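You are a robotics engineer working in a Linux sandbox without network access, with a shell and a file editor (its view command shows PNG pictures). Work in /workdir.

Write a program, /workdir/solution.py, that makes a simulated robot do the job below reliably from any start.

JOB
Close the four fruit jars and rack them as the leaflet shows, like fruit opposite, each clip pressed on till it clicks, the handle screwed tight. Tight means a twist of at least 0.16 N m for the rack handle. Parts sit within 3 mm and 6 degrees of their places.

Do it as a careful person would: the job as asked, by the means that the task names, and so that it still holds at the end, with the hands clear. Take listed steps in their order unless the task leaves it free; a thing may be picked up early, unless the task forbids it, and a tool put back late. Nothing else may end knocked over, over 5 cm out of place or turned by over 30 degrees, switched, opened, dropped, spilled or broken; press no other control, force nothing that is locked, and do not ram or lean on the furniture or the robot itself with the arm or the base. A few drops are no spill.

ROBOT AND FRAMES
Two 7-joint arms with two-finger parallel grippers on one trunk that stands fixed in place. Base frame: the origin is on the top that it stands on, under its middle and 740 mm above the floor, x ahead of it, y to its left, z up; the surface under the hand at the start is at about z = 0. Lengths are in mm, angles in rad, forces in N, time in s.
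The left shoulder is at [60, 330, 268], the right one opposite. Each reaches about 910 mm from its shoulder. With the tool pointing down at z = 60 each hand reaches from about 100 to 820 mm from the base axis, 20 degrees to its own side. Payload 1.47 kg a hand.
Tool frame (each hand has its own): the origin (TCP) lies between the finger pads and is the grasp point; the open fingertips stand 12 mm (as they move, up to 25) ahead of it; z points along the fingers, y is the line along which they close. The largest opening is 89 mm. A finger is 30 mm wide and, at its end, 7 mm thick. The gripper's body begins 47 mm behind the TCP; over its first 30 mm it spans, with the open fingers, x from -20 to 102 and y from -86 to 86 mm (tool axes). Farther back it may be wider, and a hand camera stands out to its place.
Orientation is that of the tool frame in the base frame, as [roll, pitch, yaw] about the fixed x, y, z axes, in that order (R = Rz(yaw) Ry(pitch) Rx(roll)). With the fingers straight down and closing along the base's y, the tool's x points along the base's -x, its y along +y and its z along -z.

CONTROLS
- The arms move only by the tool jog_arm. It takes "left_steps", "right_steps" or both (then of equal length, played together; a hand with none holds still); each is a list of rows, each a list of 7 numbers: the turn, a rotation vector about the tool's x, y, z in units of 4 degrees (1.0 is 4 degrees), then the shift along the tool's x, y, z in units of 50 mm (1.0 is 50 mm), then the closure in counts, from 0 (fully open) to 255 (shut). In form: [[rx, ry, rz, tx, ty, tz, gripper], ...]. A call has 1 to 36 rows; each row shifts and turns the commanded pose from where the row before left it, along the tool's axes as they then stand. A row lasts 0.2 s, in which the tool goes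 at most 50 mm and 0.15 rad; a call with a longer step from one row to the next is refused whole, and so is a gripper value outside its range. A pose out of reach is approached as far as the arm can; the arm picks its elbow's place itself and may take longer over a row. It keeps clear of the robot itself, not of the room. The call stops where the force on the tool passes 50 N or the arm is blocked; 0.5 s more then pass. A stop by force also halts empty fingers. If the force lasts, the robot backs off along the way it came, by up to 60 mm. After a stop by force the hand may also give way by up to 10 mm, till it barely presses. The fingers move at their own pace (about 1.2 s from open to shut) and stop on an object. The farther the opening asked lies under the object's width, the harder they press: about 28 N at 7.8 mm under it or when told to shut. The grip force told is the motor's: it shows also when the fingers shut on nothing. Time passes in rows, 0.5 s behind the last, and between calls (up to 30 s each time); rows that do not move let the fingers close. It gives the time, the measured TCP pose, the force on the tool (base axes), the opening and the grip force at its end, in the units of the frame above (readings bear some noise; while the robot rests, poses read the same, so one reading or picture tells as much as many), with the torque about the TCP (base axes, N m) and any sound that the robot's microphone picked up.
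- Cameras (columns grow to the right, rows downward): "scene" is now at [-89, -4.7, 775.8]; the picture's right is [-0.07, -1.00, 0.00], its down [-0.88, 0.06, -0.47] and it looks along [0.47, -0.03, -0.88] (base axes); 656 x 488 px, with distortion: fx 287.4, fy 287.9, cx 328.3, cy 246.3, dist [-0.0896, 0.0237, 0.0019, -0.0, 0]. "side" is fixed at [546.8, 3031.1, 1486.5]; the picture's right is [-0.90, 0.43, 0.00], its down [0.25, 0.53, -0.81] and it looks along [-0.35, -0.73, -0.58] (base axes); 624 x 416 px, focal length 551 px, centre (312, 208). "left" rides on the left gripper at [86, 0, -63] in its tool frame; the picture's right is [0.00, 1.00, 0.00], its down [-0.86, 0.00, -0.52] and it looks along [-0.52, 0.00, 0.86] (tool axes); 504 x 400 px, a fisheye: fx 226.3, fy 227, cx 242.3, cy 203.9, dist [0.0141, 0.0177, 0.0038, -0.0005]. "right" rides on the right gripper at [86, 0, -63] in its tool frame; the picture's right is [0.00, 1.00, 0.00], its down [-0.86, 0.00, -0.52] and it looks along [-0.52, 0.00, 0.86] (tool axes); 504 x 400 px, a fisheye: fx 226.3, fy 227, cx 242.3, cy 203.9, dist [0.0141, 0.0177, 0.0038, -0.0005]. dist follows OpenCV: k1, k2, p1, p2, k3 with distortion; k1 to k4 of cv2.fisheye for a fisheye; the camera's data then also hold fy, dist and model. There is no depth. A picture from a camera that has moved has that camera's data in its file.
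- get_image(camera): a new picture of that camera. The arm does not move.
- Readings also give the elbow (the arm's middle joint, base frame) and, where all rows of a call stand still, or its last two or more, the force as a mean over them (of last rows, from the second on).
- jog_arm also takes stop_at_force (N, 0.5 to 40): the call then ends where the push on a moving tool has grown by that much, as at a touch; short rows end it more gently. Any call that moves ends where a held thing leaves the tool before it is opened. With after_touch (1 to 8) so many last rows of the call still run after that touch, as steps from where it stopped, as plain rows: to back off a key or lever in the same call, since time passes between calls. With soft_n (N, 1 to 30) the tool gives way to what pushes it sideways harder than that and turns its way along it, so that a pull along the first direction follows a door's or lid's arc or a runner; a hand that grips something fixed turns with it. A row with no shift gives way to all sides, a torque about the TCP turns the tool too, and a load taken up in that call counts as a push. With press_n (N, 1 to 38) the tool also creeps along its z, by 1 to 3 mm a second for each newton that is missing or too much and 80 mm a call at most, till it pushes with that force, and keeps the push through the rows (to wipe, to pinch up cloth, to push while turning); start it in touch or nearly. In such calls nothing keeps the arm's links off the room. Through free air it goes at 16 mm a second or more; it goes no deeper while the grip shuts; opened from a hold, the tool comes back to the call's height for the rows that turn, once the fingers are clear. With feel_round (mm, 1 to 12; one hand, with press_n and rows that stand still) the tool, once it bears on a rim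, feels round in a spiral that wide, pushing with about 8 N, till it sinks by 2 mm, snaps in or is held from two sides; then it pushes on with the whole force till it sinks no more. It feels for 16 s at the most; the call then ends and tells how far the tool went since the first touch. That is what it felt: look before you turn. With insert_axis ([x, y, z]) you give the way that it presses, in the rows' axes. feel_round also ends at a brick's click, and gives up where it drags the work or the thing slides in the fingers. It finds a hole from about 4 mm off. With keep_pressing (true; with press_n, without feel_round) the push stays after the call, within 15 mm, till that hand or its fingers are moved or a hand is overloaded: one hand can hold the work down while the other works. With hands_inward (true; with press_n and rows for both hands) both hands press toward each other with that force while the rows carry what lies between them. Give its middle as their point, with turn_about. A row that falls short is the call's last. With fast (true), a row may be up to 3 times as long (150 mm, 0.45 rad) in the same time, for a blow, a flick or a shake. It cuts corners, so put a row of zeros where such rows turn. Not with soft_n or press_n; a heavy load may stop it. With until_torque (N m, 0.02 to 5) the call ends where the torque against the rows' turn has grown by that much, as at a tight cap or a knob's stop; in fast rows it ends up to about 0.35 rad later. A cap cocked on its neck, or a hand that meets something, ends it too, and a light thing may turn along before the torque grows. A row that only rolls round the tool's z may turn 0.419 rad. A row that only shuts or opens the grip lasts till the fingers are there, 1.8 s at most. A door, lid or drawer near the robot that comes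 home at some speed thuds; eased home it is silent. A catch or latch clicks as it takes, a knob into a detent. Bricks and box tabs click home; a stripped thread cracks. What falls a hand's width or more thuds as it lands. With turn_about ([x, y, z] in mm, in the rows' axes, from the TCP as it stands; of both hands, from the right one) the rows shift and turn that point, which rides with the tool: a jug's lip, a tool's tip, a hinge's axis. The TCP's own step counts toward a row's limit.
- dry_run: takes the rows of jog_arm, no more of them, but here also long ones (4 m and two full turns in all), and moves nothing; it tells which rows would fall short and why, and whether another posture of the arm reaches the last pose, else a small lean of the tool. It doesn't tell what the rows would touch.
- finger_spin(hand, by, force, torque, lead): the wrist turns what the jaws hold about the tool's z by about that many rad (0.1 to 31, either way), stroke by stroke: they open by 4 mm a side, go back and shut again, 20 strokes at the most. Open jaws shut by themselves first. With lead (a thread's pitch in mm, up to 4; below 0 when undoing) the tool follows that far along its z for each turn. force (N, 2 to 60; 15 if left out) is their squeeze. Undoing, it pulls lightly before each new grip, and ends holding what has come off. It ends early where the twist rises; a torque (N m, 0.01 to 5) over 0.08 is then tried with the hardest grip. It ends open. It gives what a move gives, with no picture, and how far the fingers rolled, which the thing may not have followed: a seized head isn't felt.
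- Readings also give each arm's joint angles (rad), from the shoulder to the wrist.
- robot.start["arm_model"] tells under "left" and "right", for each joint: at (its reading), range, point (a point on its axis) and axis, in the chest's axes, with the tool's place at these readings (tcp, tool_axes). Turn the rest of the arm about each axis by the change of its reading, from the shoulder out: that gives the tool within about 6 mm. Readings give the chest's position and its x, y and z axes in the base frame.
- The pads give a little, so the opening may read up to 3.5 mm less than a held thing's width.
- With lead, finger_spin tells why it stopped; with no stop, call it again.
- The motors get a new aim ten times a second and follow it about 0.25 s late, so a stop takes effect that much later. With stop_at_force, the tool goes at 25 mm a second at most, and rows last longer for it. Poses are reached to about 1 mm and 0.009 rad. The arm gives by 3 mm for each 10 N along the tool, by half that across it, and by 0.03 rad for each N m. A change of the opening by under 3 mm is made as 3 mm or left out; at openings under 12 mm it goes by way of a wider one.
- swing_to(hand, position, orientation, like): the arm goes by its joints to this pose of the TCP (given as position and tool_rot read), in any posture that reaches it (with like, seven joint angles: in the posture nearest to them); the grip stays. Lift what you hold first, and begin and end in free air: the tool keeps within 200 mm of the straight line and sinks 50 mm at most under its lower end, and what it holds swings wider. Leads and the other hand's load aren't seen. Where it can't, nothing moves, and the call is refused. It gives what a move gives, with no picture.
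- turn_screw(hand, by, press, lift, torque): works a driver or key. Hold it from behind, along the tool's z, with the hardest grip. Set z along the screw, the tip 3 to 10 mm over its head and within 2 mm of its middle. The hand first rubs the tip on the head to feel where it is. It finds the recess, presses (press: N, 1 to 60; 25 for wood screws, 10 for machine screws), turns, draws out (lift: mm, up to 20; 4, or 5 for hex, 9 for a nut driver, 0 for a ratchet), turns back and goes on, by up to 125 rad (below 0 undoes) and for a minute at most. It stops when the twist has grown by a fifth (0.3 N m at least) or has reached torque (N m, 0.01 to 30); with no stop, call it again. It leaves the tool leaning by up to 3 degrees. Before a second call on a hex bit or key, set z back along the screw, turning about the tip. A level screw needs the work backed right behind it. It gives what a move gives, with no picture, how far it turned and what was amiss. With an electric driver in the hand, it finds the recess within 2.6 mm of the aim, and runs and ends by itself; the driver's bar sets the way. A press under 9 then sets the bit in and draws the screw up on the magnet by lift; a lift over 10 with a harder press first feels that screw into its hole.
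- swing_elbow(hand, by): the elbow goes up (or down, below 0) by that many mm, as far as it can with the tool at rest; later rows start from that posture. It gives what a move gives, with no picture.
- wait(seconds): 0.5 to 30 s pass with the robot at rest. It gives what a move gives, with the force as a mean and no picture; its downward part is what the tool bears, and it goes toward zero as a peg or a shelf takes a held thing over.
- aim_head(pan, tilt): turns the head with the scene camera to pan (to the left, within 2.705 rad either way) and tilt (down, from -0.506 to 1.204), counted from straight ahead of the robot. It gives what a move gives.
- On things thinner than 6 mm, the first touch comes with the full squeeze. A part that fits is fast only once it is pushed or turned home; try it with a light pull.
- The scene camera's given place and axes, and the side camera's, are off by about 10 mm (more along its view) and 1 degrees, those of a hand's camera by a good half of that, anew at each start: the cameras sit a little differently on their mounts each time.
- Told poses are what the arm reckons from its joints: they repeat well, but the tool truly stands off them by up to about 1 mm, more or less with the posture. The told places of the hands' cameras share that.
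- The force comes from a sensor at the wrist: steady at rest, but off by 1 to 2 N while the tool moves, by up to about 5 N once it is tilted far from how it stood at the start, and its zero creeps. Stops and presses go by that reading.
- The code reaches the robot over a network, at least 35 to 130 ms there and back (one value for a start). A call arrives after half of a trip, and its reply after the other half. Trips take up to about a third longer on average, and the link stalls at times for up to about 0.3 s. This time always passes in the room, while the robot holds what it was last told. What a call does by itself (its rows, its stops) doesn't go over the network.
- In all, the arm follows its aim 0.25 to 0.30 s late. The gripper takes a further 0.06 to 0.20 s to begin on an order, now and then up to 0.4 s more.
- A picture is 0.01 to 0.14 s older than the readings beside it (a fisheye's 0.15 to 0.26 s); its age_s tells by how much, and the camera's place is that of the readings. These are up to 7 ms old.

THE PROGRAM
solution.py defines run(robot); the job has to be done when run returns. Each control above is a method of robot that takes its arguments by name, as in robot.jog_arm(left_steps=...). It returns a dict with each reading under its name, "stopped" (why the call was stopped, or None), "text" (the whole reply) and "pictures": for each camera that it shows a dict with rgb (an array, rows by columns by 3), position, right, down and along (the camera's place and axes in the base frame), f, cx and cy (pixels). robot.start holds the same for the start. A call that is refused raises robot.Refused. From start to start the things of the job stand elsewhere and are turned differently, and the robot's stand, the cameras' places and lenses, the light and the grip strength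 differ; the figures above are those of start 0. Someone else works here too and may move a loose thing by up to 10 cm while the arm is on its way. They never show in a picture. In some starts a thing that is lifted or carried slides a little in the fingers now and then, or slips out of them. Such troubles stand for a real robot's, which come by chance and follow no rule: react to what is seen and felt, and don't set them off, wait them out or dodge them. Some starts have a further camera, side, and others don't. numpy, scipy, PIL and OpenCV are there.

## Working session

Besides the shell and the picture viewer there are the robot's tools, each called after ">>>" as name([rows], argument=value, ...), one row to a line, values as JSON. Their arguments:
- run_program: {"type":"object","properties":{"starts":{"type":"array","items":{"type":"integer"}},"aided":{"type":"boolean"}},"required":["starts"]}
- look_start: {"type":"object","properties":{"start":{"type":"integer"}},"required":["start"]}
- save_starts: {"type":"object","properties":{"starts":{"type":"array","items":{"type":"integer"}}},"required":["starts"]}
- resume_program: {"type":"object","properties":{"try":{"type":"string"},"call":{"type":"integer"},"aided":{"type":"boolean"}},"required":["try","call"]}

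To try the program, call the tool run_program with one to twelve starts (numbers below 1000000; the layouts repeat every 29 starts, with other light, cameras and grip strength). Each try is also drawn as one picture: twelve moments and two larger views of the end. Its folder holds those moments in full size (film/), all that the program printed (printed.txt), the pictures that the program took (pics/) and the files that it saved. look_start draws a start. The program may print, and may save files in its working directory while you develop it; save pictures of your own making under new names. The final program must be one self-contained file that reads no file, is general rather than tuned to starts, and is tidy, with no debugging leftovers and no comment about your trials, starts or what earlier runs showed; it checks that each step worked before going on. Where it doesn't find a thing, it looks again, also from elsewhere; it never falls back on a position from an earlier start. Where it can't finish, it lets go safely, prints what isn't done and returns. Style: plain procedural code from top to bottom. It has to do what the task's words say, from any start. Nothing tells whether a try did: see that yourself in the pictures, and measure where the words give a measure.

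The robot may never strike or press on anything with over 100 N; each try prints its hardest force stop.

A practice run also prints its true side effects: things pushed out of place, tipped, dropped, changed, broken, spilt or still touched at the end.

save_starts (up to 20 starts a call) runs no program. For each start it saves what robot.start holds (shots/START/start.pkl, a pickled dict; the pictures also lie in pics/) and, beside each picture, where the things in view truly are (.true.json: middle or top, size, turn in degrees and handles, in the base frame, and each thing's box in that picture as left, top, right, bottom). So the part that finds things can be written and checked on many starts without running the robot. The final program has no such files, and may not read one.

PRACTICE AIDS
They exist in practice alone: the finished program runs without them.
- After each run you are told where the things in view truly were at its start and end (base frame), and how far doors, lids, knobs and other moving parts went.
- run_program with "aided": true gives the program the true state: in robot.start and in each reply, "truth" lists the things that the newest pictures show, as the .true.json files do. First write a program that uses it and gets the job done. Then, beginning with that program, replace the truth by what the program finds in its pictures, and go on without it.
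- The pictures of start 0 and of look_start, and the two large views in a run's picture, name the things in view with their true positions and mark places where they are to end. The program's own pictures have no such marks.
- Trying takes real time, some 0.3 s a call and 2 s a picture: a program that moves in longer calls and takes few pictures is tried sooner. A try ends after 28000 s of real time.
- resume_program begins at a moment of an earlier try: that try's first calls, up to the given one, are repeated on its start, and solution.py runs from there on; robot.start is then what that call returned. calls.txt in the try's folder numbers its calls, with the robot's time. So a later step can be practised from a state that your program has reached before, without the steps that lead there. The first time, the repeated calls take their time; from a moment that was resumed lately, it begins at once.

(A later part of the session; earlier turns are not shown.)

```bash
cd /workdir && cat src/p2_camera.py src/p3_room.py
```

```text
# ---------------------------------------------------------------- cameras

def camera_pose(view, offset=None):
    """Where the camera of a view truly was, given how it sits on its mount."""
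    offset = state[view["hand"]]["mount"] if offset is None else offset
    return view["place"] + view["axes"] @ offset[:3], view["axes"] @ Rotation.from_rotvec(offset[3:]).as_matrix()


def project(view, points, offset=None):
    """The pixels at which a fisheye view shows these points."""
    eye, axes = camera_pose(view, offset)
    local = (points - eye) @ axes
    across = np.hypot(local[..., 0], local[..., 1]) + 1e-9
    angle = np.arctan2(across, local[..., 2])
    radius = angle * np.polyval([*view["dist"][::-1], 1], np.minimum(angle, 1.4) ** 2)
    return local[..., :2] * (radius / across)[..., None] * view["focal"] + view["centre"]


def pixel_rays(view):
    """For each pixel of a view, the direction it looks in, in the camera's axes."""
    rows, columns = view["rgb"].shape[:2]
    flat = (np.dstack(np.meshgrid(np.arange(columns), np.arange(rows))) - view["centre"]) / view["focal"]
    radius = np.linalg.norm(flat, axis=-1) + 1e-9
    angle = radius
    for _ in range(6):
        angle = radius / np.polyval([*view["dist"][::-1], 1], angle ** 2)
    return np.dstack([flat * (np.sin(angle) / radius)[..., None], np.cos(angle)]).astype(np.float32)


def covered(view, centres, radii):
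    """The pixels of a view that these balls cover."""
    eye, axes = camera_pose(view)
    local = (centres - eye) @ axes
    distance = np.linalg.norm(local, axis=1)
    outside = distance > radii + 5
    limit = np.sqrt(1 - (radii[outside] / distance[outside]) ** 2).astype(np.float32)
    rays = state[view["hand"]]["rays"][::2, ::2]
    mask = (rays @ unit(local[outside]).T.astype(np.float32) > limit).any(-1)
    return cv2.resize(mask.astype(np.uint8), view["rgb"].shape[1::-1], interpolation=cv2.INTER_NEAREST) > 0


def make_view(hand, picture):
    """A hand camera's picture as brightness and two hues, blank where the robot itself is in it."""
    axes = Rotation.from_matrix(np.array([picture[key] for key in ("right", "down", "along")]).T).as_matrix()
    view = {"hand": hand, "rgb": picture["rgb"], "place": np.array(picture["position"]), "axes": axes,
            "focal": np.array([picture["f"], picture["fy"]]), "centre": np.array([picture["cx"], picture["cy"]]),
            "dist": np.array(picture["dist"]), "pose": pose(hand)}
    if "rays" not in state[hand]:
        state[hand]["rays"] = pixel_rays(view)
    red, green, blue = np.log(picture["rgb"].astype(np.float32) + 6).transpose(2, 0, 1)
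    view["colour"] = np.dstack([(red + green + blue) / 3, red - green, green - blue])
    hidden = covered(view, *robot_balls(hand)) | (state[hand]["rays"][..., 2] < LENS_EDGE)
    view["colour"][hidden] = np.nan
    if "wood" not in state[hand]:
        state[hand]["wood"] = wood_colour(view)
    view["colour"] -= state[hand]["wood"]
    fringe = cv2.dilate(hidden.astype(np.uint8), np.ones((25, 25))) > 0
    black = cv2.morphologyEx((view["colour"][..., 0] < -1.0).astype(np.uint8), cv2.MORPH_OPEN, np.ones((3, 3)))
    black &= (np.abs(cv2.blur(red - blue, (5, 5))) < 0.3) & fringe
    if not state[hand]["mount"].any():
        view["colour"][cv2.dilate(black, np.ones((5, 5))) > 0] = np.nan
    return view


def robot_balls(looking):
    """Both arms, their bases and the mast as balls that cover them in the looking hand's view."""
    parts = [MAST, [(60, y, z, 68) for y in (-330, 330) for z in (10, 70, 130, 190)]]
    for hand in HANDS:
        links, radii, p, r = arm_balls(hand, joints(hand))
        balls = hand_balls(reading(hand, "grip_width"))
        if hand == looking:
            p, r = (part[None] for part in pose(hand))
            balls = finger_cover(reading(hand, "grip_width"))
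        else:
            balls[:, 3] += 12
        parts += [np.c_[links[0], radii + 6][:12 if hand == looking else None],
                  np.c_[place_balls(balls, p, r)[0][0], balls[:, 3]]]
    balls = np.concatenate(parts)
    return balls[:, :3], balls[:, 3]


def finger_cover(width):
    """Balls in the tool frame that hide the hand's own fingers and body from its camera."""
    tip, y = tip_reach(width), width / 2
    balls = [(0, side, -70, 36) for side in (-40, -20, 0, 20, 40)]
    for s in (-1, 1):
        balls += [(x, s * (y + 4 + back / 12), tip - back, 5.5 + back / 12)
                  for x in (-12, -6, 0, 6, 12) for back in range(3, 40, 5)]
        balls += [(x, s * (y + 12), tip - 48, 15) for x in (-8, 8)]
        balls += [(x, s * (y * (1 - k / 6) + 12 + 14 * k), tip - 48 - 9 * k, 15) for x in (-8, 8) for k in (1, 2, 3)]
    return np.array(balls, float)


def wood_colour(view):
    """The commonest colour of the bench in front of the robot, which other colours are told against."""
    colours = sample(view, bench_grid((50, 550), (-480, 400), 5)).reshape(-1, 3)
    colours = colours[np.isfinite(colours[:, 0])]
    middle = np.median(colours[colours[:, 2] > np.median(colours[:, 2]) - 0.05], 0)
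    for _ in range(5):
        middle = np.median(colours[np.abs(colours - middle)[:, 1:].max(1) < 0.1], 0)
    return middle


def take_view(hand):
    return make_view(hand, command("get_image", camera=hand)["pictures"][hand])


def sample(view, points, image=None):
    """What a view (or an image made from it) shows at these points; NaN where it shows nothing."""
    image = view["colour"] if image is None else image
    pixels = project(view, points).reshape(-1, 2).astype(np.float32)
    padded = np.resize(pixels, (len(pixels) // 1000 + 1, 1000, 2))
    values = cv2.remap(image, padded, None, cv2.INTER_LINEAR, borderValue=(np.nan,) * 4)
    return values.reshape(-1, *image.shape[2:])[:len(pixels)].reshape(points.shape[:-1] + image.shape[2:])


def bench_grid(xs, ys, step, z=0.0):
    x, y = np.meshgrid(np.arange(*xs, step), np.arange(*ys, step), indexing="ij")
    return np.dstack([x, y, np.full(x.shape, float(z))])


def ramp(values, zero, one):
    return np.clip((values - zero) / (one - zero), 0, 1)


def mean_seen(values, axis=-1, least=0.4):
    """The mean of what is not NaN; it fades where less than that share was seen."""
    seen = np.isfinite(values)
    return np.where(seen, values, 0).sum(axis) / np.maximum(seen.sum(axis), least * values.shape[axis])


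def best_fit(score, start, reach, step, rounds=3):
    """The parameters near start that score highest, and their score: a wide grid, then finer ones."""
    best, reach, step = np.array(start, float), np.array(reach, float), np.array(step, float)
    for _ in range(rounds + 1):
        ranges = [np.arange(-(a // b), a // b + 1) * b for a, b in zip(reach, step)]
        tries = best + np.stack(np.meshgrid(*ranges, indexing="ij"), -1).reshape(-1, len(best))
        scores = np.concatenate([score(part) for part in np.array_split(tries, len(tries) // 1500 + 1)])
        best = tries[scores.argmax()]
        reach, step = np.where(reach > 0, step * 0.81, 0), step * 0.4
    return best, float(scores.max())


def laid_out(points, poses):
    """A thing's points (x, y, z) for each of the poses (x, y, yaw in degrees)."""
    cos, sin = (f(np.radians(poses[:, 2:3])) for f in (np.cos, np.sin))
    x = poses[:, :1] + cos * points[:, 0] - sin * points[:, 1]
    y = poses[:, 1:2] + sin * points[:, 0] + cos * points[:, 1]
    return np.stack([x, y, np.broadcast_to(points[:, 2], x.shape)], -1)


def circle(radius, z, count=48):
    angles = np.arange(count) * 2 * np.pi / count
    return np.c_[radius * np.cos(angles), radius * np.sin(angles), np.full(count, float(z))]


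# ---------------------------------------------------------------- the room

def find_edge(views, outward, offsets, stretch):
    """The straight line where the wood ends, going outward: its normal, its offset and its clearness."""
    offsets, found = np.arange(*offsets, 3.0), []
    for angle in np.arange(-6, 6.1, 1.0):
        normal = heading(outward + angle)
        points = offsets[:, None, None] * normal + np.arange(*stretch, 8.0)[:, None] * np.cross(UP, normal)
        steps = []
        for view in views:
            colour = sample(view, points)
            wood = colour[..., 2] + 0.2 * np.minimum(colour[..., 0], 0.1)
            steps.append(np.clip(wood[:-4] - wood[4:], -0.1, 0.2) * (colour[:-4, :, 2] > -0.15))
        steps = np.concatenate(steps, 1)
        score = ndimage.gaussian_filter1d(np.nansum(steps, 1) / (np.isfinite(steps).sum(1) + 25), 1)
        found.append((normal, offsets[score.argmax() + 2], score.max()))
    return max(found, key=lambda edge: edge[2])


def find_leaflets(views, normal, foot):
    """The stretches along the line of their feet that the leaflets take up."""
    along = np.arange(-900, 1000, 5.0)
    points = (foot + np.arange(6, 16, 3))[:, None, None] * normal + along[:, None] * np.cross(UP, normal)
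    paper = np.concatenate([sample(view, points)[..., 2] for view in views])
    paper = np.where(np.isfinite(paper).any(0), mean_seen(np.where(np.isnan(paper), np.nan, paper < -0.17), 0, 1e-3), 1)
    labels, count = ndimage.label(ndimage.binary_closing(paper > 0.5, np.ones(8)))
    spans = [along[labels == k + 1] for k in range(count)]
    return [(span[0] - 3, span[-1] + 3) for span in spans if len(span) > 16]


def map_room(views):
    """Put the walls and the leaflets, which lean back on their stands, into the world."""
    side, edge, clear = find_edge(views, -90, (400, 950), (0, 700))
    if clear < 0.04:
        side, edge = heading(-90), 60 - min(pose("right")[0][1], -400)
    ahead, foot, clear = find_edge(views, 0, (420, 680), (-edge + 200, 500))
    world["solids"] = [np.array([[*-side, -edge - WALL_GAP]]), np.array([[*-ahead, -foot - STAND_DEPTH]])]
    world["bench"] = {"side": side, "edge": edge, "ahead": ahead, "foot": foot, "leaflets": []}
    left = np.cross(UP, ahead)
    face = UP * np.sin(LEAFLET_LEAN) - ahead * np.cos(LEAFLET_LEAN)
    for low, high in find_leaflets(views, ahead, foot) if clear > 0.04 else []:
        if high > -edge + 30:
            world["bench"]["leaflets"].append((low, high))
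            world["solids"].append(np.array([[*face, face @ ahead * (foot - 2)], [*left, high], [*-left, -low],
                                             [*UP, LEAFLET_TOP]]))


def on_bench(points, margin=0.0):
    """Whether these points lie over the open part of the bench, by that margin."""
    bench = world["bench"]
    depth, along = points @ bench["ahead"], points @ np.cross(UP, bench["ahead"])
    inside = (points @ bench["side"] < bench["edge"] - margin) & (depth < bench["foot"] + STAND_DEPTH - margin)
    inside &= points[..., 0] > -60 + margin
    for low, high in bench["leaflets"]:
        inside &= (depth < bench["foot"] - margin) | (along < low - margin) | (along > high + margin)
    return inside


def blank_leaflets(view):
    """Blank out the leaflets in a view, for their drawings look like the parts."""
    eye, axes = camera_pose(view)
    rays = state[view["hand"]]["rays"][::2, ::2] @ axes.T.astype(np.float32)
    back = world["solids"][1] * -1
    for planes in world["solids"][2:]:
        planes = np.concatenate([planes, back, [(*-UP, 0)]])
        speed = rays @ planes[:, :3].T
        when = (planes[:, 3] - planes[:, :3] @ eye) / (speed + 1e-9)
        inside = np.where(speed < 0, when, 0).max(-1) < np.where(speed > 0, when, 1e9).min(-1)
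        view["colour"][np.kron(inside, np.ones((2, 2), bool))[:view["rgb"].shape[0], :view["rgb"].shape[1]]] = np.nan
    return view


def mosaic(views, image_of, grid):
    """The mean of a feature over the views, at the points of a grid."""
    return mean_seen(np.array([sample(view, grid, image_of(view)) for view in views]), 0, 1e-3)


def peaks(score, grid, least, spacing):
    """The grid points at which the score peaks, with their scores, highest first."""
    size = int(spacing / (grid[1, 0, 0] - grid[0, 0, 0])) * 2 + 1
    found = np.argwhere((score == ndimage.maximum_filter(score, size)) & (score > least))
    return sorted(((grid[i, j], float(score[i, j])) for i, j in found), key=lambda peak: -peak[1])


def disc_mean(image, step, inner, outer):
    """For each cell of an image, the mean over a ring with these radii about it."""
    reach = np.arange(-(outer // step), outer // step + 1) * step
    radius = np.hypot(*np.meshgrid(reach, reach))
    kernel = ((radius >= inner) & (radius <= outer)).astype(np.float32)
    return cv2.filter2D(image.astype(np.float32), -1, kernel / kernel.sum(), borderType=cv2.BORDER_CONSTANT)


# ---------------------------------------------------------------- the rack

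def greyness(view):
    red, yellow = view["colour"][..., 1], view["colour"][..., 2]
    return np.minimum(ramp(yellow, -0.05, -0.25), np.minimum(ramp(red, 0.05, -0.05), ramp(red, -0.36, -0.28)))


def hole_darkness(view):
    light = view["colour"][..., 0]
    filled = np.nan_to_num(light, nan=-3)
    around = cv2.morphologyEx(cv2.GaussianBlur(filled, (0, 0), 1), cv2.MORPH_CLOSE, np.ones((15, 15)))
    return 1 - np.exp(np.minimum(light - around, 0))


def spot_rack(views):
    """Where the rack's grey plate roughly is, or None."""
    grid = bench_grid((0, 750), (-850, 650), 5, 6)
    grey = mosaic(views, greyness, grid) * on_bench(grid)
    found = peaks(disc_mean(grey, 5, 0, 95) - disc_mean(grey, 5, 105, 125), grid, 0.3, 100)
    return found[0][0] if found else None


def fit_holes(view, start, reach):
    """The rack's pose (x, y, yaw) in one view, from the holes in its sockets, and how well they fit."""
    dark = hole_darkness(view)
    rims = np.concatenate([HOLES + shift for shift in circle(6.5, 0, 4) @ turn(UP, 45)])

    def score(poses):
        return (mean_seen(sample(view, laid_out(HOLES, poses), dark))
                - mean_seen(sample(view, laid_out(rims, poses), dark)))

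    return best_fit(score, start, reach, (2.5, 2.5, 2.5), 2)


def hole_pixels(view, rack):
    """Which of the rack's holes a view shows clearly, and at which pixels."""
    dark, numbers, pixels = hole_darkness(view), [], []
    patch = bench_grid((-6, 6.1), (-6, 6.1), 0.5)
    patch = patch[np.linalg.norm(patch, axis=-1) <= 6]
    for number, hole in enumerate(laid_out(HOLES, rack[None])[0]):
        for _ in range(3):
            values = sample(view, hole + patch, dark)
            weights = np.clip(values / (values.max() + 1e-6) - 0.35, 0, 0.35)
            if not (values.max() > 0.25 and 0.12 < (weights > 0.15).mean() < 0.55):
                break
            shift = weights @ patch / weights.sum()
            hole = hole + shift
        else:
            if np.linalg.norm(shift) < 0.25:
                numbers.append(number)
                pixels.append(project(view, hole))
    return numbers, np.array(pixels).reshape(-1, 2)


def fit_mount(views, rack):
    """From several views of the empty rack: how the camera sits, the rack's pose, and the misfit."""
    hand, seen = views[0]["hand"], []
    for view in views:
        rough, score = fit_holes(view, rack, (20, 20, 8))
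        if score > 0.1:
            seen.append((view, *hole_pixels(view, rough)))
    seen = [(view, numbers, pixels) for view, numbers, pixels in seen if len(numbers) >= 6]
    if len(seen) < 3:
        raise Trouble("the rack's holes don't show")

    def misfit(x):
        holes = laid_out(HOLES, x[None, 6:])[0]
        errors = [(project(view, holes[numbers], x[:6]) - pixels).ravel() for view, numbers, pixels in seen]
        return np.concatenate(errors + [x[:6] / [20, 20, 20, 0.03, 0.03, 0.03]])

    result = least_squares(misfit, np.r_[state[hand]["mount"], rack], loss="cauchy", f_scale=0.5, x_scale="jac")
    return result.x[:6], result.x[6:], float(np.median(np.abs(result.fun)))
```

```bash
cd /workdir && cat src/p4_parts.py src/p5_survey.py x14.py log.py dev.py
```

```text
# ---------------------------------------------------------------- round parts

def greenness(view):
    return view["colour"][..., 1] / -0.2


def paleness(view):
    return view["colour"][..., 2] / -0.2


def lid_green(view):
    return np.minimum(ramp(view["colour"][..., 1], -0.18, -0.28), ramp(view["colour"][..., 2], -0.6, -0.5))


def cherry_red(view):
    return np.minimum(ramp(view["colour"][..., 1], 0.1, 0.4), ramp(view["colour"][..., 2], -0.02, -0.15))


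def plum_yellow(view):
    return np.minimum(ramp(view["colour"][..., 2], 0.15, 0.45), ramp(view["colour"][..., 1], 0.35, 0.2))


def ring_orange(view):
    return np.minimum(ramp(view["colour"][..., 1], 0.12, 0.5), ramp(view["colour"][..., 2], -0.2, -0.08))


def bar_blue(view):
    red, yellow = view["colour"][..., 1], view["colour"][..., 2]
    return np.minimum(ramp(yellow, -0.42, -0.62), ramp(red, -0.18, -0.3))


# Per kind: the colour that gives it away, the height of that, the radii it fills and those it leaves bare.
MARKS = {"cherry": (cherry_red, 62, (0, 17), (33, 46)), "plum": (plum_yellow, 62, (0, 17), (33, 46)),
         "lid": (lid_green, 10, (0, 25), (34, 44)), "ring": (ring_orange, 19, (23, 28), (0, 17))}
# Per kind, its round edges: the colour inside, the radius, the lower and the upper height, and a weight.
RIMS = {"cherry": [(greenness, 29, 54, 58, 0.7), (cherry_red, 18.5, 62, 62, 0.3)],
        "plum": [(greenness, 29, 54, 58, 0.7), (plum_yellow, 18.5, 62, 62, 0.3)],
        "lid": [(greenness, 28.3, 1, 13.5, 1.0)],
        "ring": [(ring_orange, 28.5, 0, 3, 0.5), (ring_orange, 22.7, 3, 0, -0.5)],
        "plate": [(paleness, 97, 0, 5, 1.0)]}


def spot_round(views, kind):
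    """Rough places of the loose parts of a kind, with scores, the likeliest first."""
    colour, height, filled, bare = MARKS[kind]
    grid = bench_grid((-60, 760), (-850, 700), 3, height)
    image = mosaic(views, colour, grid)
    score = (disc_mean(image, 3, *filled) - disc_mean(image, 3, *bare)) * on_bench(grid, 5)
    return peaks(score, grid, 0.2, 30)


def rim_score(views, rims, centre):
    """A function that tells how well these round edges fit the views for rows of (x, y, z)."""
    normals, probes = circle(1, 0, 60), []
    for view in views:
        eye = camera_pose(view)[0]
        blur = np.linalg.norm(eye - centre) / 230
        for colour, radius, low, high, weight in rims:
            heights = np.where(normals @ (eye - centre) > radius, low, high)[:, None] * UP
            sides = [np.concatenate([normals * (radius + sign * k * blur) + heights for k in (1.0, 2.2)])
                     for sign in (-np.sign(weight), np.sign(weight))]
            probes.append((view, colour(view), *sides, abs(weight) / len(views)))

    def score(places):
        return sum(weight * mean_seen(np.clip(sample(view, places[:, None] + inner, image)
                                              - sample(view, places[:, None] + outer, image), -0.3, 1))
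                   for view, image, inner, outer, weight in probes)

    return score


def fit_round(views, kind, start, reach):
    """The middle of a round part's underside, sought within reach of start, and how well it fits."""
    return best_fit(rim_score(views, RIMS[kind], start), start, (reach, reach, 0), (1.5, 1.5, 1.5))


# ---------------------------------------------------------------- straight edges: the clips and the board

def edge_field(views, grid):
    """Per grid cell, how clearly edges run there in the views, with their doubled angle, as a complex number."""
    step = grid[1, 0, 0] - grid[0, 0, 0]
    total, weights = np.zeros(grid.shape[:2], np.complex64), np.zeros(grid.shape[:2], np.float32)
    for view in views:
        offset = camera_pose(view)[0] - grid
        distance = np.linalg.norm(offset, axis=-1)
        light = cv2.GaussianBlur(sample(view, grid)[..., 0], (0, 0), 0.5 / step)
        slope = (cv2.Sobel(light, -1, 0, 1) + 1j * cv2.Sobel(light, -1, 1, 0)) / (8 * step)
        size = np.abs(slope) + 1e-6
        weight = np.isfinite(size) * np.minimum(230 / distance, 1.2) ** 3 * (offset[..., 2] / distance) ** 2
        total += weight * np.nan_to_num(slope ** 2 / (size * (size + 0.03)))
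        weights += weight
    return ndimage.gaussian_filter(total / np.maximum(weights, 0.4), 0.7 / step)


def strokes(corners, z, mirrored=True):
    """A bent line as strokes: their points about 2 mm apart, and the doubled angle of their normal."""
    result = []
    for side in (1, -1) if mirrored else (1,):
        line = np.array([(side * x, y, z) for x, y in corners], float)
        for a, b in zip(line, line[1:]):
            count = max(int(apart(a, b) / 2), 2)
            result.append((a + (np.arange(count)[:, None] + 0.5) / count * (b - a),
                           -np.exp(2j * np.radians(bearing(b - a)))))
    return result


# A clip's own frame: its length along x. Lying, its hump points along y from the top plate at y = 0.
CLIP_LYING = strokes([(0, 13), (6.7, 12.5), (6.7, 0), (29.5, 0), (29.8, -26)], 16)
CLIP_STANDING = (strokes([(7, 8), (29.5, 8), (29.5, -8), (7, -8)], 29)
                 + strokes([(0, 8), (6.7, 8), (6.7, -8), (0, -8)], 41.5))
BOARD_EDGE = strokes([(85, 92), (85, -128), (0, -128)], 8) + strokes([(20, 92), (85, 92)], 8)


def stroke_score(views, model, centre, reach, step):
    """A function that tells how well the strokes fit the views for rows of (x, y, yaw)."""
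    xs, ys = (centre[0] - reach, centre[0] + reach), (centre[1] - reach, centre[1] + reach)
    fields = {z: edge_field(views, bench_grid(xs, ys, step, z)) for z in {points[0, 2] for points, _ in model}}
    lengths = np.sqrt([len(points) for points, _ in model])

    def score(poses):
        fits = []
        for points, normal in model:
            cells = (laid_out(points, poses)[..., :2] - (xs[0], ys[0])) / step
            edges = ndimage.map_coordinates(fields[points[0, 2]], cells.transpose(2, 0, 1), order=1).mean(1)
            fits.append((edges * np.conj(normal * np.exp(2j * np.radians(poses[:, 2])))).real)
        fits = np.array(fits)
        mean = lengths @ fits / lengths.sum()
        return 0.4 * mean + 0.6 * lengths @ np.minimum(fits, mean) / lengths.sum()

    return score


def spot_strokes(views, model, grid, yaws):
    """Poses (x, y, yaw) at which the strokes may lie in the grid, the likeliest first."""
    step = grid[1, 0, 0] - grid[0, 0, 0]
    heights = {points[0, 2] for points, _ in model}
    fields = {z: edge_field(views, grid + z * UP) for z in heights}
    half, scores = int(45 / step), []
    for yaw in yaws:
        score = 0
        for z in heights:
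            kernel = np.zeros((2 * half + 1, 2 * half + 1), np.complex64)
            for points, normal in model:
                cells = np.round(points @ turn(UP, yaw).T / step).astype(int) + half
                if points[0, 2] == z:
                    np.add.at(kernel, (cells[:, 0], cells[:, 1]), normal * np.exp(2j * np.radians(yaw)))
            score += sum(cv2.filter2D(part(fields[z]).copy(), -1, part(kernel).copy()) for part in (np.real, np.imag))
        scores.append(score / sum(len(points) for points, _ in model))
    best = np.max(scores, 0) * on_bench(grid, -15) * (np.linalg.norm(grid[..., :2] - world["rack"]["pose"][:2], axis=-1) > 100)
    cells = np.dstack([grid[..., :2], np.array(yaws)[np.argmax(scores, 0)]])
    return [cell for cell, _ in peaks(best, cells, 0.08, 10)]


def fit_clip(views, start, standing, reach):
    """A clip near the pose start, as a part with a score."""
    near = sorted(views, key=lambda view: np.linalg.norm(view["place"] - at_height(start, 0)))[:4]
    score = stroke_score(near, CLIP_STANDING if standing else CLIP_LYING, start, 50 + reach, 0.6)
    best, fit = best_fit(score, start, (reach, reach, 2 * reach), (1.5, 1.5, 3))
    return {"kind": "clip", "at": at_height(best, 0), "yaw": best[2], "standing": standing, "score": fit}


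def clip_middle(clip):
    return clip["at"] - (0 if clip["standing"] else 7.5) * heading(clip["yaw"] + 90)


def spot_clips(views, xs, ys):
    """The clips that lie or stand within these bounds, the clearest first."""
    grid, found = bench_grid(xs, ys, 1.5), []
    for standing, model, yaws in ((False, CLIP_LYING, range(0, 360, 6)), (True, CLIP_STANDING, range(0, 180, 6))):
        found += [fit_clip(views, start, standing, 3.1) for start in spot_strokes(views, model, grid, yaws)[:16]]
    clips = []
    for clip in sorted(found, key=lambda clip: -clip["score"]):
        if all(apart(clip_middle(clip), clip_middle(known)) > 30 for known in clips):
            clips.append(clip)
    return clips


def fit_board(views, rings):
    """The board that four rings lie on in a square, as a part; None where they don't."""
    places = np.array([ring["at"] for ring in rings])
    if len(places) != 4 or np.ptp(np.linalg.norm(places - places.mean(0), axis=1)) > 15:
        return None
    middle = places.mean(0)
    yaw = np.degrees(np.angle(-(((places - middle) @ (1, 1j, 0)) ** 4).sum())) / 4
    score = stroke_score(views, BOARD_EDGE, middle, 175, 1.5)
    fits = [best_fit(score, (*middle[:2], yaw + quarter), (4, 4, 0), (2, 2, 2), 1) for quarter in range(0, 360, 90)]
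    best, _ = max(fits, key=lambda fit: fit[1])
    return {"kind": "board", "at": at_height(best, 0), "yaw": best[2]}


# ---------------------------------------------------------------- the handle

def blue_blob(view, near, reach):
    """The blue bar in the level plane through near: its middle there and its bearing, or None."""
    grid = bench_grid((near[0] - reach, near[0] + reach), (near[1] - reach, near[1] + reach), 0.7, near[2])
    blue = sample(view, grid, bar_blue(view))
    labels, count = ndimage.label(ndimage.binary_closing(blue > 0.4, iterations=3))
    if not count:
        return None
    blob = ndimage.binary_fill_holes(labels == np.bincount(labels.ravel())[1:].argmax() + 1)
    fringe = ndimage.binary_dilation(blob, iterations=2)
    cut = np.isnan(blue[fringe]).sum() > 25 or fringe.sum() > fringe[1:-1, 1:-1].sum()
    if cut or not 650 < blob.sum() * 0.49 < 2300:
        return None
    return grid[blob].mean(0), bearing(np.linalg.eigh(np.cov(grid[blob][:, :2].T))[1][:, 1])


def spot_handle(views):
    """Roughly where the handle's bar is, whether the handle lies or stands; None if nowhere."""
    found = []
    for height in (10, 25, 60, 100, HANDLE_LENGTH):
        grid = bench_grid((-60, 760), (-850, 700), 3, height)
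        blue = mosaic(views, bar_blue, grid)
        found += peaks(disc_mean(blue, 3, 0, 20) * on_bench(grid, -25), grid, 0.15, 40)[:1]
    return max(found, key=lambda peak: peak[1])[0] if found else None


def fit_handle(views, near):
    """The handle with its bar near that point, as a part; None unless two views show the bar."""
    blobs = [(view, blue_blob(view, near, 70)) for view in views]
    blobs = [(view, camera_pose(view)[0], *blob) for view, blob in blobs if blob]
    blobs = sorted(blobs, key=lambda blob: np.linalg.norm(blob[1] - near))[:4]
    if len(blobs) < 2:
        return None
    across = [(np.eye(3) - np.outer(unit(p - eye), unit(p - eye))) / np.sum((p - eye) ** 2) for _, eye, p, _ in blobs]
    steady = np.diag([0, 0, 2e-8])
    bar = np.linalg.solve(sum(across) + steady, sum(a @ blob[1] for a, blob in zip(across, blobs)) + steady @ near)
    handle = {"kind": "handle", "at": bar, "yaw": blobs[0][3], "standing": bar[2] > HANDLE_LENGTH - 10, "score": 1.0}
    if handle["standing"]:
        return {**handle, "at": at_height(bar, HANDLE_LENGTH), "stem": -UP}
    lengths = np.arange(14, HANDLE_LENGTH - 1, 2.5)
    radii = np.where(lengths > HANDLE_LENGTH - 14, 10.5, 5)[:, None]

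    def score(angles):
        yaw, pitch = np.radians(angles.T)
        stems = np.c_[np.cos(yaw) * np.cos(pitch), np.sin(yaw) * np.cos(pitch), np.sin(pitch)][:, None]
        line, total = bar + lengths[:, None] * stems, 0
        for view, eye, _, _ in blobs:
            sides, pale = unit(np.cross(stems, eye - line)), paleness(view)
            for sign in (-1, 1):
                inner, outer = (sample(view, line + sign * sides * (radii + k), pale) for k in (-1.6, 1.6))
                total += mean_seen(np.clip(inner - outer, -0.5, 1))
        return total / (2 * len(blobs)) - (line[:, -1, 2] < 5)

    fits = [best_fit(score, (handle["yaw"] + side, 0), (12, 30), (1.5, 1.5)) for side in (-90, 90)]
    (yaw, pitch), fit = max(fits, key=lambda fit: fit[1])
    return {**handle, "stem": heading(yaw) * np.cos(np.radians(pitch)) + UP * np.sin(np.radians(pitch)), "score": fit}


# ---------------------------------------------------------------- what is in the way

def posts_of(part):
    """Upright cylinders (x, y, radius, top) that hold a part."""
    kind, (x, y, z) = part["kind"], part["at"]
    if kind == "rack":
        return [(x, y, 97, 19), (x, y, 11, 29)]
    if kind == "board":
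        return [(*(part["at"] + 96 * heading(part["yaw"] - 90))[:2], 5, 22)]
    if kind == "clip":
        model = CLIP_STANDING if part["standing"] else CLIP_LYING
        points = np.concatenate([points[::2] for points, _ in model]) @ turn(UP, part["yaw"]).T + part["at"]
        return [(px, py, 2.5, top) for px, py, top in points]
    if kind == "handle":
        bar = [(part["at"] + k * heading(part["yaw"]), 10) for k in range(-21, 22, 7)]
        stem = [(part["at"] + k * part["stem"], 6 if k < 120 else 12) for k in range(14, 130, 7)]
        return [(p[0], p[1], radius, p[2] + radius) for p, radius in bar + stem]
    return [(x, y, 29, z + {"cherry": 69, "plum": 69, "lid": 14, "ring": 3}[kind])]


def solids_of(part):
    """The board and its rails as boxes, each the rows (normal, offset) of its faces."""
    if part["kind"] != "board":
        return []
    normals = np.array([heading(part["yaw"] + quarter) for quarter in range(0, 360, 90)] + [UP])
    boxes = [(85, 92, 85, 128, 8)] + [(76, y + 4, 76, 4 - y, 16) for y in (-61, -29, 29, 61)]
    return [np.c_[normals, normals @ part["at"] + box] for box in boxes]


def bare_wood(view):
    """1 where a view shows the plain bench, 0 where it shows anything else."""
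    light, red, yellow = cv2.split(cv2.GaussianBlur(np.nan_to_num(view["colour"]), (0, 0), 1.0))
    slope = np.hypot(cv2.Sobel(light, -1, 1, 0), cv2.Sobel(light, -1, 0, 1)) / 8
    thing = ((np.abs(red - 0.015) > 0.145) | (np.abs(yellow - 0.035) > 0.185) | (slope > 0.05)).astype(np.uint8)
    thing = cv2.morphologyEx(thing, cv2.MORPH_CLOSE, cv2.getStructuringElement(cv2.MORPH_ELLIPSE, (11, 11)))
    blank = cv2.dilate(np.isnan(view["colour"][..., 0]).astype(np.uint8), np.ones((9, 9))) > 0
    return np.where(blank, np.nan, 1 - thing).astype(np.float32)


def map_clutter(views, slack):
    """Carve out of the space over the bench all that some view sees through; the rest is clutter."""
    grid = bench_grid(*CLUTTER_AREA, CELL)
    corner, heights = grid[0, 0, :2], np.arange(CELL / 2, 290, CELL)
    bare, hidden = (np.zeros((len(heights), *grid.shape[:2]), np.float32) for _ in range(2))
    posts = np.concatenate([FIXED_POSTS] + [posts_of(part) for part in world["parts"]])
    for view in views:
        eye = camera_pose(view)[0]
        image = sample(view, grid, bare_wood(view))
        image[ndimage.binary_dilation(image < 0.7, np.ones((2 * slack + 1,) * 2))] = 0
        known = ~on_bench(grid, 8) | (np.linalg.norm(grid - eye, axis=-1) > 1.9 * eye[2])
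        for x, y, radius, top in posts:
            for scale in eye[2] / (eye[2] - np.linspace(0, min(top, eye[2] - 60), int(top / 20) + 2)):
                middle = eye[:2] + ((x, y) - eye[:2]) * scale
                known |= np.linalg.norm(grid[..., :2] - middle, axis=-1) < radius * scale + 8 + 2 * CELL * slack
        for planes in [planes for part in world["parts"] for planes in solids_of(part)]:
            known |= (grid @ planes[:4, :3].T - planes[:4, 3]).max(-1) < 14 + 2 * CELL * slack
        image[known & ~(image > 0.7)] = np.nan
        for level, z in enumerate(heights[heights < eye[2] - 40]):
            scale = eye[2] / (eye[2] - z)
            row, column = (corner - eye[:2]) * (scale - 1) / CELL
            seen = cv2.warpAffine(image, np.array([[scale, 0, column], [0, scale, row]]), image.shape[::-1],
                                  flags=cv2.INTER_NEAREST | cv2.WARP_INVERSE_MAP, borderValue=np.nan)
            bare[level] += seen > 0.7
            hidden[level] += seen <= 0.7
    solid = (hidden >= 3) & (bare <= 0.15 * hidden) & on_bench(grid, 8)
    labels, _ = ndimage.label(ndimage.binary_dilation(solid), np.ones((3, 3, 3)))
    solid &= np.isin(labels, np.flatnonzero(np.bincount(labels[0].ravel()) >= 25))
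    world["heights"] = (solid * (heights[:, None, None] + CELL / 2)).max(0)
    clear_clutter([])


def clear_clutter(parts):
    """Drop low clutter that has turned out to be these parts, and work out the distances to the rest."""
    grid, heights = bench_grid(*CLUTTER_AREA, CELL), world["heights"]
    for part in parts:
        for x, y, radius, top in posts_of(part):
            heights[(np.linalg.norm(grid[..., :2] - (x, y), axis=-1) < radius + 28) & (heights < top + 70)] = 0
    free = np.arange(0, 360, CELL) > heights[..., None] - 1e-3
    free[0, 0, 0] = False
    world["clutter"] = (ndimage.distance_transform_edt(free) * CELL - CELL / 2).astype(np.float32)


# ---------------------------------------------------------------- looking about

def other(hand):
    return HANDS[hand == "left"]


def park(hand):
    """Hold a hand high up on its own side, out of the other's way."""
    if state[hand]["parked"]:
        return
    side = 1 if hand == "left" else -1
    options = [{"p": np.array([x, side * y, 440.0]), "r": turn(UP, yaw) @ DOWN, "back": 0 * UP,
                "cost": (x + 650 - y) / 150}
               for x in (60, 170, 280) for y in (360, 420, 500, 650) for yaw in range(0, 360, 60)
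               if np.hypot(x - 60, y - 330) > 200]
    hover_at(hand, rank_poses(hand, options, OPEN, least=40), "its resting place")
    state[hand]["parked"] = True


def take_turn(hand):
    park(other(hand))
    state[hand]["parked"] = False


def view_options(target, distance, yaws, tilts):
    """Tool poses from which the hand's camera sees the target clear of the fingers."""
    options = []
    for yaw, yaw_cost in yaws:
        for rank, tilt in enumerate(tilts):
            r = turn(UP, yaw) @ DOWN @ turn((0, 1, 0), tilt)
            options.append({"p": target - r @ (distance * SIGHT_LINE + CAMERA_AT), "r": r, "back": 0 * UP,
                            "cost": yaw_cost + 0.7 * rank})
    return options


def about(yaw, spread, cost=0.0):
    return [(yaw + change, cost + abs(change) / 40) for change in range(-spread, spread + 1, 20)]


def look_at(hand, target, distance, yaws, tilts=(10, 0, 20)):
    """A view of the target from about that far, or None where the arm can't get there."""
    options = view_options(np.array(target, float), distance, yaws, tilts)
    try:
        hover_at(hand, rank_poses(hand, options, reading(hand, "grip_width"), least=12), "a viewpoint")
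    except Trouble:
        return None
    return take_view(hand)


def overview(hand):
    """Views of a hand's half of the bench from above everything on it."""
    take_turn(hand)
    far = 130 - world["bench"]["edge"]
    spots = {"left": [(240, 420), (430, 400), (430, 130), (230, 130)],
             "right": [(200, far), (500, far), (430, -130), (230, -130)]}[hand]
    views = [look_at(hand, (x, y, 0), 440, about(180, 60) + about(0, 60, 0.5)) for x, y in spots]
    return [view for view in views if view]


def calibrate(hand, centre):
    """Look at the empty rack from all round, and so learn how the hand's camera sits."""
    take_turn(hand)
    views = []
    for yaw, aside, distance, tilts in ((180, 60, 230, (10, 20)), (110, -70, 260, (0, 10)), (30, 0, 200, (20, 10)),
                                        (-50, 70, 260, (0, 10)), (-120, -50, 220, (20, 10))):
        view = look_at(hand, centre + aside * heading(yaw + 90), distance, about(yaw, 40), tilts + (-20, -35))
        views += [view] if view else []
    if not views:
        raise Trouble("the rack is out of this hand's sight")
    rough, _ = fit_holes(views[0], (*centre[:2], 0), (25, 25, 45))
    for _ in range(2):
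        state[hand]["mount"], rough, misfit = fit_mount(views, rough)
    return views, rough, misfit
def obstacle_posts(skip): return np.array(world['posts'],float)
def run(robot):
    state.update(robot=robot,reading=robot.start)
    for h in HANDS: state[h]=dict(arm=load_arm(robot.start,h),load=None,opening=OPEN,mount=np.zeros(6),aim=pose(h),parked=False)
    V=[make_view(h,robot.start['pictures'][h]) for h in HANDS]; map_room(V); c=spot_rack(V)
    world['posts']=[[60,330,66,190],[60,-330,66,190],[0,0,60,200],[300,0,1000,150]]
    t=time.process_time()
    overview('left')
    world['posts'][3]=[300,0,1000,90]; b=world['bench']; world['posts'].append([b['foot']-165,max(l for l,h in b['leaflets'] if l<320)+230,140,220])
    try: print('left',*[np.round(x,3) for x in calibrate('left',c)[1:]],np.round(state['left']['mount'],3))
    except Trouble as e: print(e)
    overview('right'); print('right',*[np.round(x,3) for x in calibrate('right',c)[1:]],np.round(state['right']['mount'],3))
    for y in np.linspace(-b['edge']+90,-150,3):
        for x in(170,340,540):
            if on_bench(np.array([x,y,0.])): look_at('right',(x,y,0),230,[(a,0) for a in range(0,360,30)])
    print('cpu',time.process_time()-t)


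# ================= dev only
import pickle as _pk, time as _tm
_LOG=[]; _mk=make_view
def make_view(hand,picture):
    v=_mk(hand,picture); v['n']=len(_LOG)
    import inspect
    _LOG.append(dict(hand=hand,picture=picture,reading={k:x for k,x in state['reading'].items() if k not in('pictures','text')},mount=state[hand]['mount'].copy(),
        tag='/'.join(f.function for f in inspect.stack()[2:6][::-1]),truth=state.get('truth')))
    return v
_run=run
def run(robot):
    try: _run(robot)
    finally: _pk.dump(dict(start={k:x for k,x in robot.start.items() if k!='pictures'},log=_LOG,mounts={h:state[h]['mount'] for h in HANDS},world=world),open('log.pkl','wb'))
# offline harness: exec(open('dev.py').read())
import glob,pickle,json,time,os,sys
for _f in sorted(glob.glob('/workdir/src/p*.py')): exec(compile(open(_f).read(),_f,'exec'))
def begin_off(st):
    state.clear(); world.clear(); state.update(robot=None,reading=st)
    for h in HANDS:
        state[h]=dict(arm=load_arm(st,h),load=None,opening=88.8,mount=np.zeros(6)); state[h]['aim']=pose(h)
def truth(s):
    T={}
    for f in glob.glob(f'/workdir/shots/{s%29}/pics/*.true.json'):
        for t in json.load(open(f))['things']: T[(t['name'],tuple(t['centre']))]=t
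    return list(T.values())
def start_of(s): return pickle.load(open(f'/workdir/shots/{s}/start.pkl','rb'))
def grid(ims,cols,out='/workdir/v/a.png'):
    ims=[np.dstack([i]*3) if i.ndim==2 else i for i in ims]
    h=max(i.shape[0] for i in ims)+2; w=max(i.shape[1] for i in ims)+2
    M=np.zeros((-(-len(ims)//cols)*h,cols*w,3),np.uint8)
    for k,i in enumerate(ims): M[k//cols*h:k//cols*h+i.shape[0],k%cols*w:k%cols*w+i.shape[1]]=i
    cv2.imwrite(out,M)
def u8(a,lo=0,hi=1): return np.nan_to_num(np.clip((a-lo)/(hi-lo),0,1)*255).astype(np.uint8)
def label(im,t):
    im=np.ascontiguousarray(im); cv2.putText(im,str(t),(3,13),0,0.45,(0,0,0),3); cv2.putText(im,str(t),(3,13),0,0.45,(0,255,255),1); return im
def top(a): return np.ascontiguousarray(a[::-1,::-1])
def load_run(d,final=True):
    L=pickle.load(open(f'/workdir/runs/{d}/log.pkl','rb')); st=L['start']
    if 'arm_model' not in st: st={**st,'arm_model':start_of(0)['arm_model']}
    begin_off(st); V=[]
    for e in L['log']:
        state['reading']=e['reading']
        for h in HANDS: state[h]['mount']=L['mounts'][h] if final else e['mount']
        v=make_view(e['hand'],e['picture']); v['tag']=e['tag']; v['n']=len(V); v['reading']=e['reading']; v['truth']=e.get('truth'); V.append(v)
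    world.update(L['world']); return V
def rgbf(v):
    im=v['rgb'][:,:,::-1].astype(np.float32); im[np.isnan(v['colour'][...,0])]=np.nan; return im
def over(v,curves,cen,half=50,sc=4,gain=1.3,img=None):
    u=np.round(project(v,np.array(cen,float))).astype(int); x0,y0=u-half
    M=np.float32([[sc,0,-x0*sc+sc/2-.5],[0,sc,-y0*sc+sc/2-.5]])
    src=v['rgb'][:,:,::-1].copy() if img is None else np.dstack([img]*3)
    im=cv2.warpAffine(src,M,(int(2*half*sc),int(2*half*sc)),flags=cv2.INTER_CUBIC)
    im=np.clip(im*float(gain),0,255).astype(np.uint8)
    cols=[(0,255,255),(255,255,0),(255,0,255),(0,255,0),(0,0,255),(255,100,0)]
    for k,C in enumerate(curves):
        for q in project(v,np.array(C,float)).reshape(-1,2)@M[:,:2].T+M[:,2]: cv2.circle(im,tuple(np.round(q*4).astype(int)),4,cols[k%6],-1,cv2.LINE_AA,2)
    return im
```

```bash
cd /workdir && for f in xw.py x5.py x6.py x7.py x8.py x9.py x10.py x11.py x12.py; do echo "#### $f"; cat $f; done; ls runs
```

```text
#### xw.py
import pickle
def begin(robot):
    state.clear(); world.clear()
    state.update(robot=robot,reading=robot.start)
    am=robot.start.get('arm_model') or pickle.load(open('/workdir/shots/0/start.pkl','rb'))['arm_model']
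    for h in HANDS:
        w=reading(h,'grip_width')
        state[h]=dict(arm=load_arm({**robot.start,'arm_model':am},h),load=None,opening=0 if reading(h,'finger_force')>10 else w); state[h]['aim']=pose(h)
    s,c=np.cos(.35),np.sin(.35)
    world['solids']=[np.array([[0,1,0,-523.]]),np.array([[-1,0,0,-740.]]),np.array([[-s,0,c,-538*s],[0,1,0,110],[0,-1,0,295],[0,0,1,280]]),np.array([[-s,0,c,-500*s],[0,1,0,700],[0,-1,0,-220],[0,0,1,280]])]
    world['posts']=[[60,330,66,190],[60,-330,66,190],[0,0,60,200],[414,-76,97,30],[374,-31,30,85],[141,-62,30,70],[147,145,30,70],[424,327,30,70],[380,450,100,200]]
def obstacle_posts(skip): return np.array(world['posts'],float)
def extra(r): return [l for l in r['text'].split('\n') if l.split(':')[0] not in r or 'out of' in l]
def show(tag,h='right',i=None):
    r=state['reading']; t=r['truth'][i] if i is not None else None
    print(tag,reading(h,'position'),'F',reading(h,'force'),'M',reading(h,'moment'),'w',reading(h,'grip_width'),(r['stopped'] or '')[:80],extra(r),(t['centre'],t['tilt'],t['yaw'],t['foot_top_z']) if t else '')
def pic(cam,name):
    r=state['robot'].get_image(camera=cam); P=r['pictures'][cam]
    cv2.imwrite(f'{name}.png',P['rgb'][:,:,::-1])
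    pickle.dump({**P,'state':{k:v for k,v in state['reading'].items() if k not in('pictures',)},'truth':r.get('truth')},open(f'{name}.pkl','wb')); return P
def frame(z,y): z=np.array(z,float);y=np.array(y,float); return np.array([np.cross(y,z),y,z]).T
def goto(h,opts,w,**k):
    rk=rank_poses(h,opts,w,**k); o=hover_at(h,rk,'x'); print('hover',np.round(o['p']),np.round(o['q'],2),round(o['cost'],2),round(o['gap'],1),'dq',np.round(joints(h)-o['q'],2),np.round(pose(h)[0]-o['p']-o['back'],1)); return o
def up(h,d): return glide(h,state[h]['aim'][0]+UP*d)
#### x5.py
def run(robot):
    begin(robot); h='right'
    goto('left',[dict(p=np.array([330,520,420.]),r=turn(UP,a)@DOWN,back=UP*0,cost=0) for a in range(0,360,45)],88)
    O=np.array([-1,-1,0]); sock=np.array([373.2,-31.5,0])
    p,R=pose(h); d=heading(22); e=np.cross(d,UP); top=np.array([495.9,-260.1,0])
    glide(h,p-[0,0,100]); grip(h,74)
    t=np.radians(30); z=R[:,2]; tip=top+d*14+UP*(15*np.sin(t)+1.2); p=tip-z*20
    settle(h,p); show('settled'); print(p); grip(h,0); up(h,100); show('lift',i=14)
    foot=top+d*28.5+UP*8; T0=turn(-e,90)
    opts=[dict(p=np.array(s)+turn(UP,a)@T0@(p-foot),r=turn(UP,a)@T0@R,back=UP*90,cost=0) for a in range(0,360,20) for s in([300,120,0],[440,100,0],[280,-170,0],[250,30,0])]
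    o=goto(h,opts,78); glide(h,o['p']+UP*6); feel(h,o['p']-UP*4,3); show('down',i=14); pic(h,'c2'); grip(h,78); show('open',i=14); up(h,70); show('away',i=14)
    t=state['reading']['truth'][14]; c=O+np.array(t['centre'])*[1,1,0]
    o=goto(h,[dict(p=c+UP*54,r=turn(UP,t['yaw']+a)@DOWN,back=UP*60,cost=0) for a in(90,-90)],28); grip(h,28); pic(h,'c3a'); settle(h,c+UP*62); pic(h,'c3'); feel(h,c+UP*48,3); show('touch',i=14); up(h,.3); grip(h,0); show('grip',i=14); up(h,110); pic(h,'c4')
    o=goto(h,[dict(p=sock+UP*140,r=turn(UP,-92)@DOWN,back=UP*30,cost=0)],16); settle(h,o['p']); show('above',i=14); pic(h,'c5'); feel(h,sock+UP*110,3); show('touch',i=14)
    for k in range(24):
        r=up(h,-2); show('press',i=14)
        if r['right_force'][2]>40 or r['stopped']: break
    pic(h,'c6'); glide(h,pose(h)[0]); grip(h,30); up(h,50); show('end',i=14); pic(h,'c7')
#### x6.py
def run(robot):
    begin(robot); h='right'
    p,R=pose(h)
    for k in range(14):
        r=up(h,-1.5); show('press',i=14); print({k:v for k,v in r.items() if not k.startswith(('left','right','chest','head')) and k not in('truth','text','pictures')})
    print(r['text'])
    glide(h,pose(h)[0]); show('relax',i=14)
    for k in range(8):
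        r=up(h,1); show('pull',i=14)
#### x7.py
def views(h,c,hs,name):
    for k,(a,d) in enumerate(hs):
        opts=[]
        for da in range(-30,31,15):
            R=turn(UP,a+da)@DOWN; cam=c-R@CAMERA_ALONG*d
            opts.append(dict(p=cam-R@CAMERA_AT,r=R,back=UP*0,cost=abs(da)/30))
        try:
            goto(h,opts,30); pic(h,f'{name}{k}')
        except Trouble as t: print(k,t)
def run(robot):
    begin(robot); h='right'; up(h,80)
    world['posts'][4][3]=101
    views(h,np.array([490,-455,10.]),[(0,190),(-45,190),(-90,190),(-135,190),(-90,160)],'h')
#### x8.py
def run(robot):
    begin(robot); h='right'
    world['posts'][4][3]=101
    bar=np.array([568.9,-477.7,9]); soc=np.array([448.2,-442.3,22.5]); a=unit(bar-soc); foot=bar-a*134.6
    y0=unit(np.cross(UP,a)); n0=np.cross(a,y0); opts=[]
    for roll in(-30,-20,-10,0,10,20,30):
      for pitch in(0,15,30):
        for flip in(1,-1):
            y=turn(a,roll)@y0; z=turn(y,pitch)@turn(a,roll)@-n0
            R=frame(z,y*flip); p=bar-a*45-z*18
            tips=[p+R@[x,s*14,24.6] for x in(-15,15) for s in(-1,1)]
            p=p-z*max(0,1.5-min(t[2] for t in tips))/-z[2]
            opts.append(dict(p=p,r=R,back=-z*60,cost=abs(roll)/30+(30-pitch)/30,tag=(roll,pitch,flip)))
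    grip(h,22); o=goto(h,opts,22); print(o['tag'],o['r'][:,2]@a); pic(h,'g0'); settle(h,o['p']-o['r'][:,2]*8); print(feel(h,o['p'],3)); show('at'); grip(h,0); show('grip'); p,R=pose(h); up(h,90); show('lift'); pic(h,'g1')
    T0=Rotation.align_vectors([UP],[a])[0].as_matrix()
    opts=[dict(p=np.array(s)+turn(UP,k)@T0@(p-foot),r=turn(UP,k)@T0@R,back=UP*50,cost=0,s=np.array(s),bar=turn(UP,k)@T0@y0) for k in range(0,360,20) for s in([300,120,0],[440,100,0],[280,-170,0],[250,30,0])]
    o=goto(h,opts,40); glide(h,o['p']+UP*8); feel(h,o['p']-UP*8,2); show('down'); print(o['p'],o['s'],o['bar']); pic(h,'g2'); grip(h,16); grip(h,40); pic(h,'g3'); glide(h,state[h]['aim'][0]-o['r'][:,2]*60); pic(h,'g4'); up(h,60)
    world['posts'].append([*o['s'][:2],30,144]); c=o['s']+UP*134.6; b=bearing(o['bar'])
    o=goto(h,[dict(p=c+UP*60,r=turn(UP,b+k)@DOWN,back=UP*0,cost=0) for k in(0,180)],40); pic(h,'g5')
    settle(h,c+UP*30); pic(h,'g6')
#### x9.py
def run(robot):
    begin(robot); h='right'
    world['posts'][4][3]=101
    p,R=pose(h); settle(h,p-UP*26); grip(h,0); show('grip'); pic(h,'k0'); up(h,130); pic(h,'k1')
    stud=np.array([413.2,-76.8,0])
    o=goto(h,[dict(p=stud+UP*(138.6+29+8),r=turn(UP,k)@DOWN,back=UP*90,cost=0) for k in(-90,)],18); settle(h,o['p']); pic(h,'k2')
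    feel(h,stud+UP*150,3); show('touch'); pic(h,'k3')
    r=command('jog_arm',right_steps=[[0,0,0,0,0,0,255]]*3,press_n=6,feel_round=4); show('feel'); print(r['text'].split('\n')[-3:],r.get('heard'))
    for k in range(8):
        r=command('jog_arm',right_steps=[[0,0,3,0,0,0,255]]*2,press_n=5,until_torque=0.2); show('turn'); print(joints(h)[6],r.get('heard'))
        if r['stopped']: break
    pic(h,'k4')
#### x10.py
def run(robot):
    begin(robot); h='right'
    for k in range(4):
        r=command('finger_spin',hand=h,by=25,force=20,torque=0.22,lead=1.25); show('spin'); print(r['time'],joints(h),r.get('heard'),{k:v for k,v in r.items() if not k.startswith(('left','right','chest','head')) and k not in('truth','text','pictures')},r['text'].split('\n')[:2]); pic(h,f'k{k}')
        if r['stopped']: break
#### x11.py
def run(robot):
    begin(robot); h='right'
    p,R=pose(h)
    for dx in(-3,-1.5,0,1.5,3):
        row=[]
        for dy in(-3,-1.5,0,1.5,3):
            q=np.array([413.2+dx,-76.8+dy,171]); settle(h,q); feel(h,q-UP*12,3); row.append(np.round(pose(h)[0]-[413.2,-76.8,0],1).tolist()); glide(h,q)
        print(row)
#### x12.py
def more(r): print('   ',{k:v for k,v in r.items() if not k.startswith(('left','right','chest','head')) and k not in('truth','text','pictures')})
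def run(robot):
    begin(robot); h='right'
    q=np.array([413.2-1,-76.8+0.5,171]); settle(h,q); feel(h,q-UP*12,3); show('touch')
    r=command('jog_arm',right_steps=[[0,0,0,0,0,0,255]]*3,press_n=8,feel_round=5); show('feel'); more(r); print(r['text'].split('\n')[0:2],r['text'].split('\n')[-1])
    for k in range(8):
        r=command('jog_arm',right_steps=[[0,0,3,0,0,0,255]]*2,press_n=5,until_torque=0.2); show('turn'); print(joints(h)[6]); more(r)
        if r['stopped']: break
    pic(h,'k4')
    state[h]['aim']=pose(h)
    for k in range(4): up(h,1); show('pull')
002_start1
004_start0
005_start0
006_start0
007_start0
008_start0
009_start0
010_start0
011_start0
012_start0
013_start0
014_start0
015_start0
016_start0
017_start0
018_start0
019_start0
020_start0
021_start0
022_start0
023_start0
024_start12
024_start14
024_start4
024_start5
```

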